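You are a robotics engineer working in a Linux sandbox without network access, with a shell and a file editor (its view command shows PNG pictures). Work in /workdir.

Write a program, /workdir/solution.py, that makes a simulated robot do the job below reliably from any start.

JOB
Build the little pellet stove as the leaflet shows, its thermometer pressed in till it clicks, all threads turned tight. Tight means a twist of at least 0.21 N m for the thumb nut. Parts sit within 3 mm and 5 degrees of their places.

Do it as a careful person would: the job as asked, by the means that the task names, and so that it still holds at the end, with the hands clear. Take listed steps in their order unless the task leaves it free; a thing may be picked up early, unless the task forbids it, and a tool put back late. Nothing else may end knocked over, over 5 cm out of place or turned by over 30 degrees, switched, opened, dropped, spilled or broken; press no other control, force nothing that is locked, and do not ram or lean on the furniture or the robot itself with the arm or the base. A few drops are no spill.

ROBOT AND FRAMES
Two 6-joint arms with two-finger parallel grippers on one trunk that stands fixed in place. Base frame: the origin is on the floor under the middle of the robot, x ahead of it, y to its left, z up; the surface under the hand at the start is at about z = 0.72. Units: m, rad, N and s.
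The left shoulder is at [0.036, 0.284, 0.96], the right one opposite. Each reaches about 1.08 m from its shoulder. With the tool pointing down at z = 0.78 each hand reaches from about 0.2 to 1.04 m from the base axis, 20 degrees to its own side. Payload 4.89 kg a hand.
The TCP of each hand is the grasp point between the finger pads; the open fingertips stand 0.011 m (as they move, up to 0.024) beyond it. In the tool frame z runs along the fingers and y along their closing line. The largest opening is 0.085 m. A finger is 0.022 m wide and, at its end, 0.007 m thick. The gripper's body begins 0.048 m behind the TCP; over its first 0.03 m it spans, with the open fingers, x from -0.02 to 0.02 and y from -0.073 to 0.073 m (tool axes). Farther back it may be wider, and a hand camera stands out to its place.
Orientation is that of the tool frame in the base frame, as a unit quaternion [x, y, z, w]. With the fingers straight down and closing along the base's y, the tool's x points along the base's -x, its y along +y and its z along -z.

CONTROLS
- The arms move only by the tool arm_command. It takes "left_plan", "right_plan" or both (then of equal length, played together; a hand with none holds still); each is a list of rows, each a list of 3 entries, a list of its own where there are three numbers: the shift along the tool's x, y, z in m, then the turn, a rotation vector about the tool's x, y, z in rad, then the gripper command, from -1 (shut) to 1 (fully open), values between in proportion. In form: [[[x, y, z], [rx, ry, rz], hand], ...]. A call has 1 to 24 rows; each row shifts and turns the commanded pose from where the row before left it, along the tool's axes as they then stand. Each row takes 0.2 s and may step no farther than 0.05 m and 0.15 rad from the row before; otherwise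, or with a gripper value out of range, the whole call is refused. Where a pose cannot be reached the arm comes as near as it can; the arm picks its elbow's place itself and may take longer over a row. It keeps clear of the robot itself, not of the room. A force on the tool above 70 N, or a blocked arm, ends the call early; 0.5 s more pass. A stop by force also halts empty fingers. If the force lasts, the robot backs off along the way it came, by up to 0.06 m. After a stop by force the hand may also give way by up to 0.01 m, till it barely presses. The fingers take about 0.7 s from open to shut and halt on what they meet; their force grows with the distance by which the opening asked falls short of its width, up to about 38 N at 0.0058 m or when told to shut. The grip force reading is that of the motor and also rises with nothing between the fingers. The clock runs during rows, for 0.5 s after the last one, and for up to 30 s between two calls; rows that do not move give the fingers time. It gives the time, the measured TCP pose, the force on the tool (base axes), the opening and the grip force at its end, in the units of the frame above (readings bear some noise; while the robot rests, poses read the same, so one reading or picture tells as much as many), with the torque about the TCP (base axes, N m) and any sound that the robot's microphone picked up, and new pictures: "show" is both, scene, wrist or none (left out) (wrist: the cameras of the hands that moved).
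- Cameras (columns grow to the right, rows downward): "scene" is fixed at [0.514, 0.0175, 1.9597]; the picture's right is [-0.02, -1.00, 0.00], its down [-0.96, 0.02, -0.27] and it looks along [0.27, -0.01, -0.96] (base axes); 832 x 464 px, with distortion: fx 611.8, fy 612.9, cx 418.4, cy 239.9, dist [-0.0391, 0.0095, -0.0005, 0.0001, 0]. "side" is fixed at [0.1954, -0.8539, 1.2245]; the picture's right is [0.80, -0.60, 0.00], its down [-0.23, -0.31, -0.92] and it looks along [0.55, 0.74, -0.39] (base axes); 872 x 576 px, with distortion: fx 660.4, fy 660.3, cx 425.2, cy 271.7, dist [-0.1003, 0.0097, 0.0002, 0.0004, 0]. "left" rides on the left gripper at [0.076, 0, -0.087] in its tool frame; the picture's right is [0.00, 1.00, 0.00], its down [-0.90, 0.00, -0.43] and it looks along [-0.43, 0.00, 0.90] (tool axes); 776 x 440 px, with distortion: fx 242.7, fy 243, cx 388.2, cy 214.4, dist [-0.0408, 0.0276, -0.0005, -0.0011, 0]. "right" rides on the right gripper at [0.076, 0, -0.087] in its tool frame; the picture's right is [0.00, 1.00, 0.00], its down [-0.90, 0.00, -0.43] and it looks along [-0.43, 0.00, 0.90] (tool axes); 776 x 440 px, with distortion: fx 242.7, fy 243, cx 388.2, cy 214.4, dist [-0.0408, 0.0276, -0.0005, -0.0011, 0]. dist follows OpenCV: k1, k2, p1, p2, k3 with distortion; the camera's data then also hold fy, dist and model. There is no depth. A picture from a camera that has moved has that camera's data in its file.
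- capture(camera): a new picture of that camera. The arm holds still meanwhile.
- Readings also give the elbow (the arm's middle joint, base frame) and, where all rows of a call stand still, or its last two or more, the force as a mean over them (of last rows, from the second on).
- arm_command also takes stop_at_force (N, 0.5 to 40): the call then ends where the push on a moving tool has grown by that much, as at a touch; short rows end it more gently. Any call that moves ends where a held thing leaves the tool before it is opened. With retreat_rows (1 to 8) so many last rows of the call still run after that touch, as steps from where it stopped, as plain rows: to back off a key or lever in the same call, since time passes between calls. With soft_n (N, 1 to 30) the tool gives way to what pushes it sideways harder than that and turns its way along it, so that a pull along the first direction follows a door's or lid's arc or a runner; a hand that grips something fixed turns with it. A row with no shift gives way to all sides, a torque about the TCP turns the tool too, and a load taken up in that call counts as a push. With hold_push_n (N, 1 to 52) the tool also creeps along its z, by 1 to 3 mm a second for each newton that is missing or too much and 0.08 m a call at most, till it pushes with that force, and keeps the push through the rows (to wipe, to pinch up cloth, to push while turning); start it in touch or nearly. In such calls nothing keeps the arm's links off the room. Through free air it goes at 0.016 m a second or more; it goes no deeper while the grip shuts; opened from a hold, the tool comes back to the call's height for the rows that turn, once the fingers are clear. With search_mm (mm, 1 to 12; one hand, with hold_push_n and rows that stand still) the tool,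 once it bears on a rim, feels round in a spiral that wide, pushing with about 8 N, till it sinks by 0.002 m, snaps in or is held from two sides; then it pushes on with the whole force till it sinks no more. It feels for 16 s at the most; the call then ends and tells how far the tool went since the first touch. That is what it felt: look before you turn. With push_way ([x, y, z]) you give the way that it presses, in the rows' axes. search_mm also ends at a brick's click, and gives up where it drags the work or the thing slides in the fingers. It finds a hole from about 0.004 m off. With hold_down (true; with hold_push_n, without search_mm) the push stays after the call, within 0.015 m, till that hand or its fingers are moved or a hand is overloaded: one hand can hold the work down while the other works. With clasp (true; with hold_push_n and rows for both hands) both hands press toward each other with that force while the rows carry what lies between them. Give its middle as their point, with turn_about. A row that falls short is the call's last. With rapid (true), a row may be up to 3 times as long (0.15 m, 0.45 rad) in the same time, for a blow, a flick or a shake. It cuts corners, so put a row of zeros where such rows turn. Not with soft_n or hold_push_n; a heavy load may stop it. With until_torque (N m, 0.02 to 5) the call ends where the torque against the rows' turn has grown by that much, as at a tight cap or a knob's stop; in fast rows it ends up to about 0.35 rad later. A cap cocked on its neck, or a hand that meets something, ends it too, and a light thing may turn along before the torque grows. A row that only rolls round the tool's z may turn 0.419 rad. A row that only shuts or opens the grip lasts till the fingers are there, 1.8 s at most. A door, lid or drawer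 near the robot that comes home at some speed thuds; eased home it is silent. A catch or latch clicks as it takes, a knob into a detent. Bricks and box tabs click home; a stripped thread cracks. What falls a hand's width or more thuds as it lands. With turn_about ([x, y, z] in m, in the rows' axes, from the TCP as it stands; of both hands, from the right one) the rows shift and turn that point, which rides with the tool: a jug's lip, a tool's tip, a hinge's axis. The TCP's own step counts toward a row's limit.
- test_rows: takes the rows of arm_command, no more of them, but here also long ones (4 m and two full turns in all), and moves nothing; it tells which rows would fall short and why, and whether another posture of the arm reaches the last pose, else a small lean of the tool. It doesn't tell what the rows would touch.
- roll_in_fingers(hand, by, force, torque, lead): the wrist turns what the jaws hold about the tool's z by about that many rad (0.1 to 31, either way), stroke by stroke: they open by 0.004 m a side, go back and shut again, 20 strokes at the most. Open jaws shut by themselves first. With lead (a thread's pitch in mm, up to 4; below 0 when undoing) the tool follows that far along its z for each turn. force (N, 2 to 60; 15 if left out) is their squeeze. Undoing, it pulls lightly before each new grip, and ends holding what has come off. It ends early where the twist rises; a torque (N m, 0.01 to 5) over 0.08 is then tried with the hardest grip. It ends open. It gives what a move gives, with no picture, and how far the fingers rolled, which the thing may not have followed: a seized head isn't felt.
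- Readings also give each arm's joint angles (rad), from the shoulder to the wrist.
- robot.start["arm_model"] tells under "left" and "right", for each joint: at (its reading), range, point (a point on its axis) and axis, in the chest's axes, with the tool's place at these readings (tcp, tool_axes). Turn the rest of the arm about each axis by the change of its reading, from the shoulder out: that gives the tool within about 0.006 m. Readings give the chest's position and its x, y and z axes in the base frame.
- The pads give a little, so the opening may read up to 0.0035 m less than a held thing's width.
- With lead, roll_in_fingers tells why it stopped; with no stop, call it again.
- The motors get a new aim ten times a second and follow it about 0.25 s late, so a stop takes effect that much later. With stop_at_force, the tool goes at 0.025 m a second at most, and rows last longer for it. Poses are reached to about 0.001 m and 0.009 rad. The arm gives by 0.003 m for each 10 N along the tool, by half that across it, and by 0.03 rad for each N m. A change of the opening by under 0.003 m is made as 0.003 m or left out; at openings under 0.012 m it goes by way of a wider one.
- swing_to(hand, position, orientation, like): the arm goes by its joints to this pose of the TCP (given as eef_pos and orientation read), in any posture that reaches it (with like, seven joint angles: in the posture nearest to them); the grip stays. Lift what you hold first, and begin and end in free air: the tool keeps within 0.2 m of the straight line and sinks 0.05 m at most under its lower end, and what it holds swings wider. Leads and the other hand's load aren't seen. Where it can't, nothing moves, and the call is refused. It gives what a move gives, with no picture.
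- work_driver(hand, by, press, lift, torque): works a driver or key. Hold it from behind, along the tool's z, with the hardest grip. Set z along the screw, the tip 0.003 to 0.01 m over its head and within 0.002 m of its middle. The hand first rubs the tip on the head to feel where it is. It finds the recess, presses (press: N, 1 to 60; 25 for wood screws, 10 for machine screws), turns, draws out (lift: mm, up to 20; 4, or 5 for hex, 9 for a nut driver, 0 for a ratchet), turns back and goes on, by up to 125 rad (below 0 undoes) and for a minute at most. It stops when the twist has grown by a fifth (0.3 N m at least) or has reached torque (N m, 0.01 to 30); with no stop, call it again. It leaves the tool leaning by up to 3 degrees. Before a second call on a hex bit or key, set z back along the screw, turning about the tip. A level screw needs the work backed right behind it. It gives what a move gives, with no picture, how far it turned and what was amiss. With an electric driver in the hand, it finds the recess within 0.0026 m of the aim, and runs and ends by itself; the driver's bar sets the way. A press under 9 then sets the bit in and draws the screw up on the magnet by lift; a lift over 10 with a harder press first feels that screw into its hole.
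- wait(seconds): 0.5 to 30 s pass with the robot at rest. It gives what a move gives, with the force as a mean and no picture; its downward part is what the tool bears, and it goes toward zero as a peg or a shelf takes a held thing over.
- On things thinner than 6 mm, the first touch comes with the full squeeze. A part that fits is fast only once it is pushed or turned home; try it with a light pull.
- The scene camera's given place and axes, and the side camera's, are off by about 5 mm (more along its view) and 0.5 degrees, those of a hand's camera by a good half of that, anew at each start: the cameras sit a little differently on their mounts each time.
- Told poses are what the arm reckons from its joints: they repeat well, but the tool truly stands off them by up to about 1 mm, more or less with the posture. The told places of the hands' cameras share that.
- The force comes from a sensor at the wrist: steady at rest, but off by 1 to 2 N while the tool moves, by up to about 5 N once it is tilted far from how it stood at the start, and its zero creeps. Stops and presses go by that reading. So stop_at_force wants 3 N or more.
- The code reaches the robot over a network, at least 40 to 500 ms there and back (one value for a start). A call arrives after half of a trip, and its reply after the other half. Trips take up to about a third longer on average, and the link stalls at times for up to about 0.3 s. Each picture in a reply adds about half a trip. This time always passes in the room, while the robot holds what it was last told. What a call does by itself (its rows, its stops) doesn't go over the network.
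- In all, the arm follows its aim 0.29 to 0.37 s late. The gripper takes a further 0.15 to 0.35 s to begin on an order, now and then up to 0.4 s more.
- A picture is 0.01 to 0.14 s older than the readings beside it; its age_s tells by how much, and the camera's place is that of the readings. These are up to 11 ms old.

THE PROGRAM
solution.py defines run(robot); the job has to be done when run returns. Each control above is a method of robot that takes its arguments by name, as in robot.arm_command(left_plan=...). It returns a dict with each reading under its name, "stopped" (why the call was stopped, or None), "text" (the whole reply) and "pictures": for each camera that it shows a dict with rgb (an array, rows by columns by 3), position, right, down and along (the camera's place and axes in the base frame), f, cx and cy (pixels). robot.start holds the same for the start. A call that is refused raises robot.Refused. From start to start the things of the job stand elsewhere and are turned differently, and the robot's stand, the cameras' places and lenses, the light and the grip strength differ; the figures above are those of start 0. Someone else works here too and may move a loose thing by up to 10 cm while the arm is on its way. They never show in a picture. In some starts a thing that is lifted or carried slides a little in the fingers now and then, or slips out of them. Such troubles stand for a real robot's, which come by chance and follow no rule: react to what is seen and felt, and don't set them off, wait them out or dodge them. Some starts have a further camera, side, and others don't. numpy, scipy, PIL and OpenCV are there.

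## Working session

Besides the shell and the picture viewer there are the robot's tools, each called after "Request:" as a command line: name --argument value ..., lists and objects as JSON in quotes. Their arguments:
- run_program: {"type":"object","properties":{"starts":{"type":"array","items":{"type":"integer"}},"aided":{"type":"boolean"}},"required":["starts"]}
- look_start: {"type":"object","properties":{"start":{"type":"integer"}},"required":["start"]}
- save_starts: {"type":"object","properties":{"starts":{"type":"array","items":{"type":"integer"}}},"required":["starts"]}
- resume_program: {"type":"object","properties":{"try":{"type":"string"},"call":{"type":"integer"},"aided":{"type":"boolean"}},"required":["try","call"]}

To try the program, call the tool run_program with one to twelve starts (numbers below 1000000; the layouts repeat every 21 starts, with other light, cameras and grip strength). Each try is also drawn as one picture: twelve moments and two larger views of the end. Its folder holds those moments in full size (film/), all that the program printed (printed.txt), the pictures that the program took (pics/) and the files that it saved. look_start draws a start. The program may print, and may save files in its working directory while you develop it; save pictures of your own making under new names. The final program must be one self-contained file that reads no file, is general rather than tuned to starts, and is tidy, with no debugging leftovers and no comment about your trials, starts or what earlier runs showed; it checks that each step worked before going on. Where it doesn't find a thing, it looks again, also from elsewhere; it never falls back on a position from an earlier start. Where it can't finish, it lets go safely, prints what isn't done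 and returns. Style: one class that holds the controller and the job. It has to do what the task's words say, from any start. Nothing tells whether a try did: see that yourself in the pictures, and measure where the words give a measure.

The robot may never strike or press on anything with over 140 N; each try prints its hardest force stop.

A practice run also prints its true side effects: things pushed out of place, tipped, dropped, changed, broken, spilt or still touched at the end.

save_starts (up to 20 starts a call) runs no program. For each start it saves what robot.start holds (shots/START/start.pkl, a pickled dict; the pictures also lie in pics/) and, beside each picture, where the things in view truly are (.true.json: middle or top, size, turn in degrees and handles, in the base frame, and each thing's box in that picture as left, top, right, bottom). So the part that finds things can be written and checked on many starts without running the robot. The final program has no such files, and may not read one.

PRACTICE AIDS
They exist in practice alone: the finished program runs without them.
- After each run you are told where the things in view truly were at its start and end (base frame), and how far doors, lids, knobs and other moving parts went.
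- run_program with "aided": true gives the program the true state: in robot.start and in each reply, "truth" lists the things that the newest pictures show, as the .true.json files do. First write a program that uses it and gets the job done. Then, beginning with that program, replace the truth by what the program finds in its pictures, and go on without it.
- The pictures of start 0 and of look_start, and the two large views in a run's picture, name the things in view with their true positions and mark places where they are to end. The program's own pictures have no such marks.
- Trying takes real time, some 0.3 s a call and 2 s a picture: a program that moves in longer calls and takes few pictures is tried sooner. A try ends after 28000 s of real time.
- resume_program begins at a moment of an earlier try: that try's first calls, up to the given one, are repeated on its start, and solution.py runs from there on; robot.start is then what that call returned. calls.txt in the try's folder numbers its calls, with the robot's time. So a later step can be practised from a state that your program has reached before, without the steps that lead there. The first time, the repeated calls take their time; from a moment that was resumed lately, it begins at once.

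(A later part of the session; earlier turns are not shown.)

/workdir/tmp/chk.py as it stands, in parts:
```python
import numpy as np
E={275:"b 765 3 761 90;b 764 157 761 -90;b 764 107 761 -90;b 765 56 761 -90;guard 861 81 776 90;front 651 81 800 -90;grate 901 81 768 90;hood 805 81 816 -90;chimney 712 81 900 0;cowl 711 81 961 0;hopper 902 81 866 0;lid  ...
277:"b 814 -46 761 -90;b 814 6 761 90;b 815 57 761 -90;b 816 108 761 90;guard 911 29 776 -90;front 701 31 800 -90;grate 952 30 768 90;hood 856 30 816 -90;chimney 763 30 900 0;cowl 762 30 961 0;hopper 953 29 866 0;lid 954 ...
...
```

View /workdir/runs/048_start308/film.png

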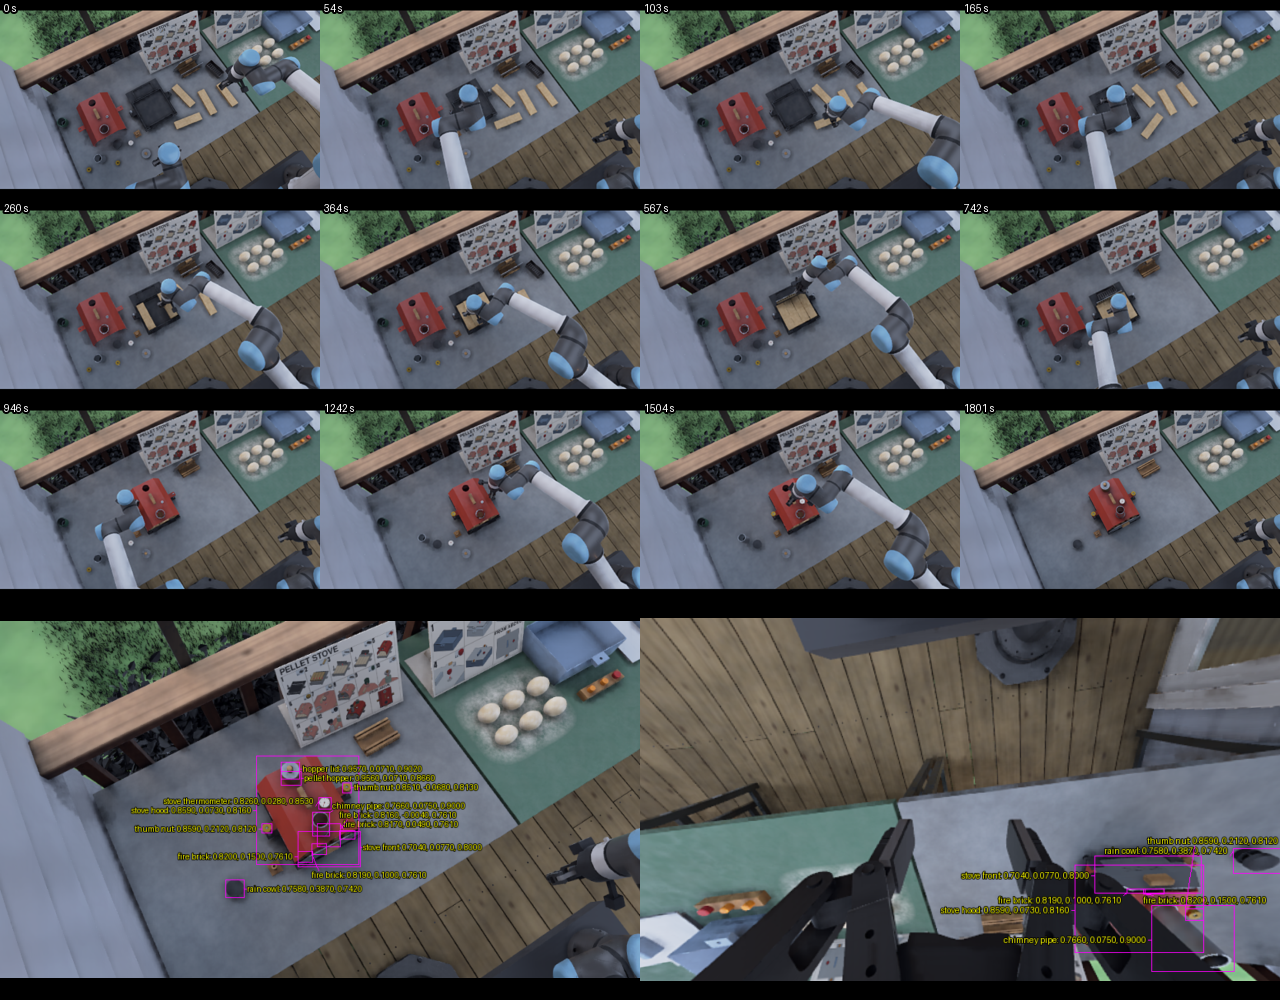

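View /workdir/runs/048_start294/film.png

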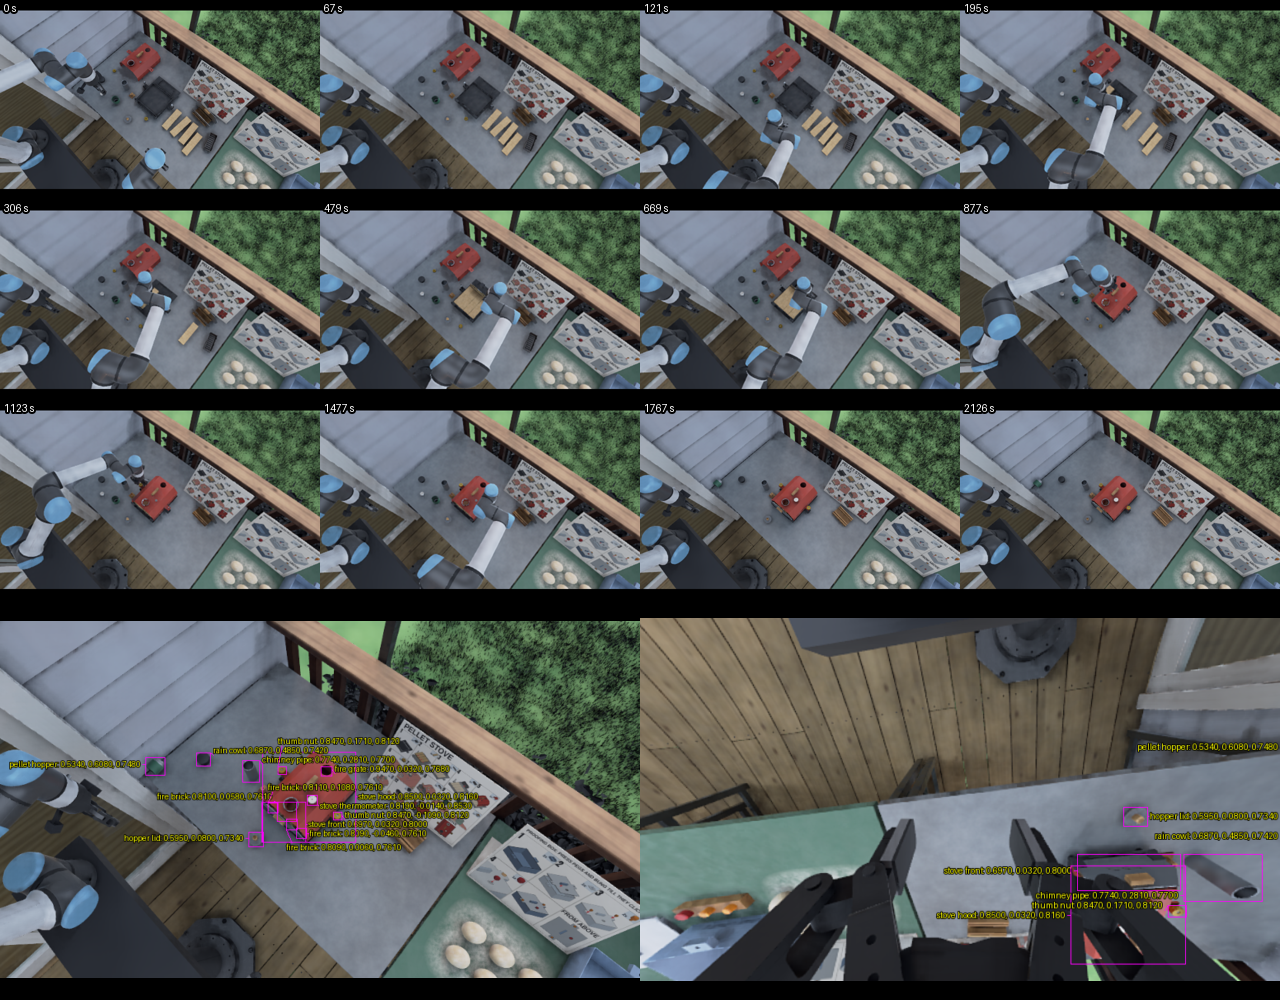

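```bash
cd /workdir; cmp solution.py runs/048_start301/solution.py && echo "solution.py is the file that was run"; python3 - <<'EOF'
src=open('/workdir/tmp/chk.py').read()
new='''E={299:"b 769 51 761 0;b 776 205 761 0;b 772 104 761 0;b 773 155 761 0;guard 869 124 776 0;front 659 134 800 0;grate 910 122 768 0;hood 814 126 816 0;chimney 721 130 900 0;cowl 720 129 961 0;hopper 911 122 866 0;lid 911 123 902 0;nut 816 267 812 0;nut 804 -13 812 0;thermometer 781 81 853 0",
301:"b 792 56 761 0;b 791 -98 761 0;b 792 6 761 0;b 791 -46 761 0;guard 888 -21 776 0;front 678 -21 800 0;grate 929 -19 768 0;hood 831 -21 816 0;chimney 737 -21 900 0;cowl 737 -20 962 0;hopper 929 -22 866 0;lid 929 -22 902 0;nut 828 119 812 0;nut 828 -161 812 0;thermometer 799 -67 853 0",
302:"b 851 108 761 0;b 836 58 761 0;b 863 158 761 0;b 877 207 761 0;guard 951 107 776 0;front 749 163 800 0;grate 989 97 768 0;hood 895 122 816 0;chimney 805 147 900 0;cowl 805 147 961 0;hopper 989 97 866 0;lid 990 97 902 0;nut 856 -12 812 0;nut 930 258 812 0;thermometer 853 86 852 0",
303:"b 767 122 761 0;b 766 -32 761 0;b 766 19 761 0;b 766 71 761 0;guard 863 44 776 0;front 652 45 800 0;grate 903 43 768 0;hood 806 44 816 0;chimney 713 45 900 0;cowl 714 45 962 0;hopper 903 42 866 0;lid 904 41 902 0;nut 805 184 812 0;nut 802 -96 812 0;thermometer 774 -2 853 0",
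306:"b 533 -596 761 0;b 604 -524 761 0;b 496 -632 761 0;b 569 -560 761 0;guard 619 -647 776 0;front 470 -497 800 0;grate 648 -676 768 0;hood 579 -607 816 0;chimney 513 -541 900 0;cowl 512 -541 962 0;hopper 649 -676 866 0;lid 649 -676 902 0;nut 675 -506 812 0;nut 477 -704 812 0;thermometer 524 -618 852 0",
312:"b 798 157 761 0;b 798 106 761 0;b 798 54 761 0;b 798 3 761 0;guard 895 79 776 0;front 684 80 800 0;grate 936 80 768 0;hood 839 79 816 0;chimney 746 78 900 0;cowl 747 78 962 0;hopper 937 79 866 0;lid 937 80 902 0;nut 835 220 812 0;nut 835 -60 812 0;thermometer 808 33 853 0",
313:"b 820 160 761 0;b 825 211 761 0;b 815 109 761 0;b 809 58 761 0;guard 913 125 776 0;front 704 144 800 0;grate 954 120 768 0;hood 857 129 816 0;chimney 763 138 900 0;cowl 763 138 961 0;hopper 953 120 866 0;lid 953 120 902 0;nut 867 270 812 0;nut 840 -9 813 0;thermometer 821 87 852 0"}
'''
exec('import numpy as np\n'+new+src[src.index("N={"):])
EOF
```

```text
solution.py is the file that was run
299 b 1.6 | b 0.4 | b 0.8 | b 1.5 | guard -1.1,-0.5 | front -2.2,0.5 | grate 1.1 | hood 0.9 | chimn 1.3 | cowl 1.9 | hoppe 0.7 | lid 0.3 | nut 0.1 | nut 0.1 | therm 1.6
301 b 1.3 | b 0.8 | b 1.9 | b 0.4 | guard -0.1,0.0 | front -1.1,0.0 | grate 2.0 | hood 0.8 | chimn 1.0 | cowl 1.4 | hoppe 1.0 | lid 1.0 | nut 0.0 | nut 0.0 | therm 1.0
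302 b 0.5 | b 1.7 | b 1.3 | b 0.9 | guard 0.0,-0.1 | front -0.5,0.5 | grate 1.5 | hood 1.7 | chimn 1.2 | cowl 1.2 | hoppe 1.6 | lid 0.8 | nut 0.0 | nut 0.0 | therm 0.8
303 b 1.4 | b 0.4 | b 0.2 | b 1.4 | guard -0.7,0.6 | front -2.6,-0.6 | grate 1.4 | hood 1.3 | chimn 0.5 | cowl 0.5 | hoppe 1.8 | lid 2.0 | nut 0.0 | nut 0.0 | therm 1.1
306 b 1.4 | b 1.0 | b 0.7 | b 1.5 | guard -0.0,0.7 | front -2.4,1.4 | grate 0.7 | hood 0.8 | chimn 0.7 | cowl 0.5 | hoppe 1.6 | lid 1.6 | nut 0.0 | nut 0.0 | therm 0.4
312 b 0.8 | b 0.6 | b 0.6 | b 0.8 | guard -0.1,-1.0 | front -2.1,0.0 | grate 0.1 | hood 1.0 | chimn 2.2 | cowl 2.8 | hoppe 1.4 | lid 1.0 | nut 0.0 | nut 0.0 | therm 1.4
313 b 1.1 | b 1.5 | b 0.8 | b 0.4 | guard -0.4,0.3 | front -1.2,-1.0 | grate 0.8 | hood 1.2 | chimn 1.5 | cowl 1.5 | hoppe 1.3 | lid 1.3 | nut 0.2 | nut 0.2 | therm 0.5
```

View /workdir/runs/048_start297/film.png

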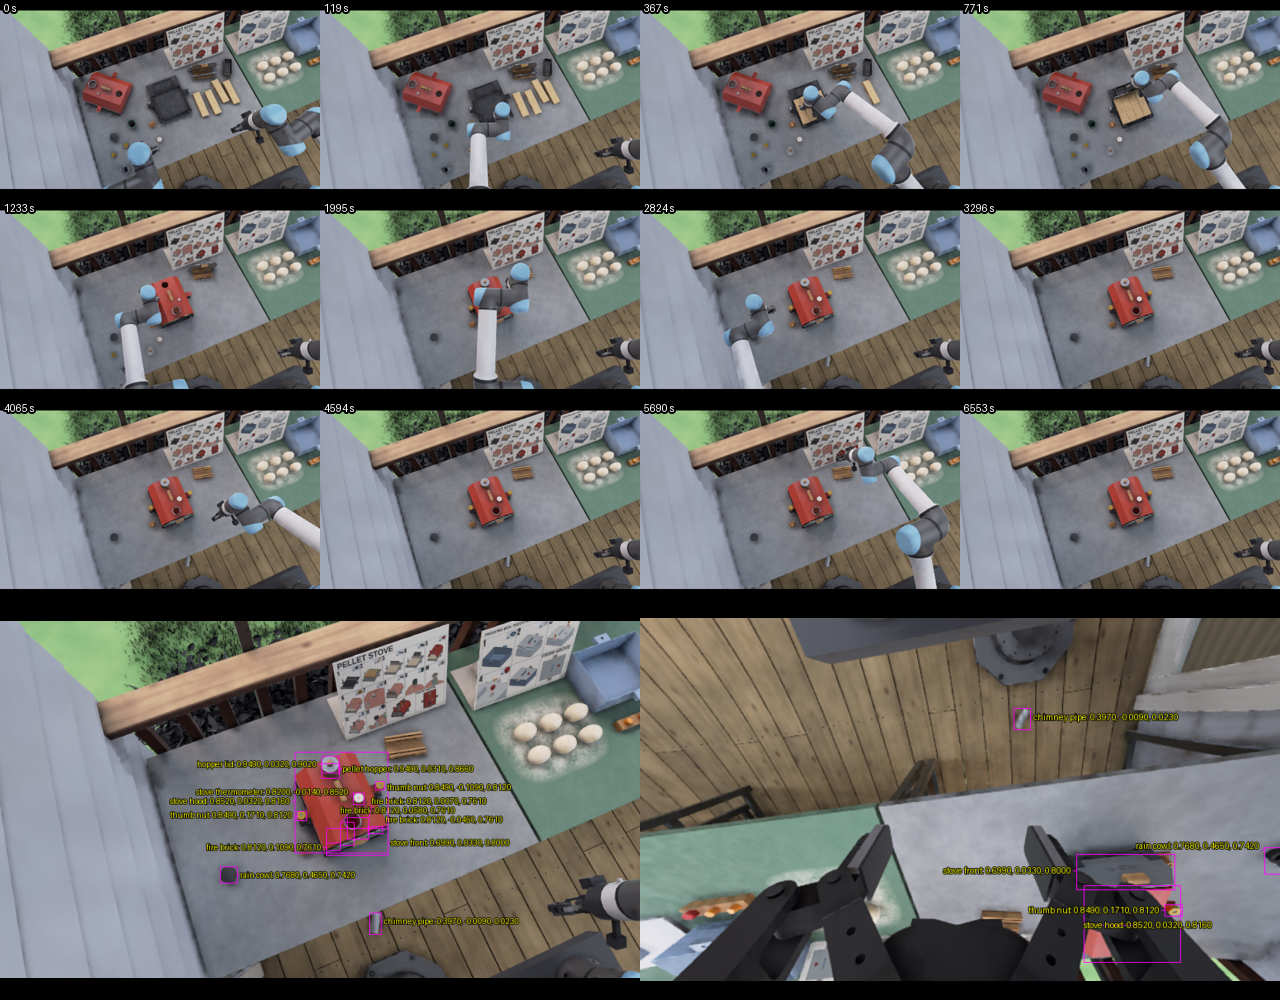

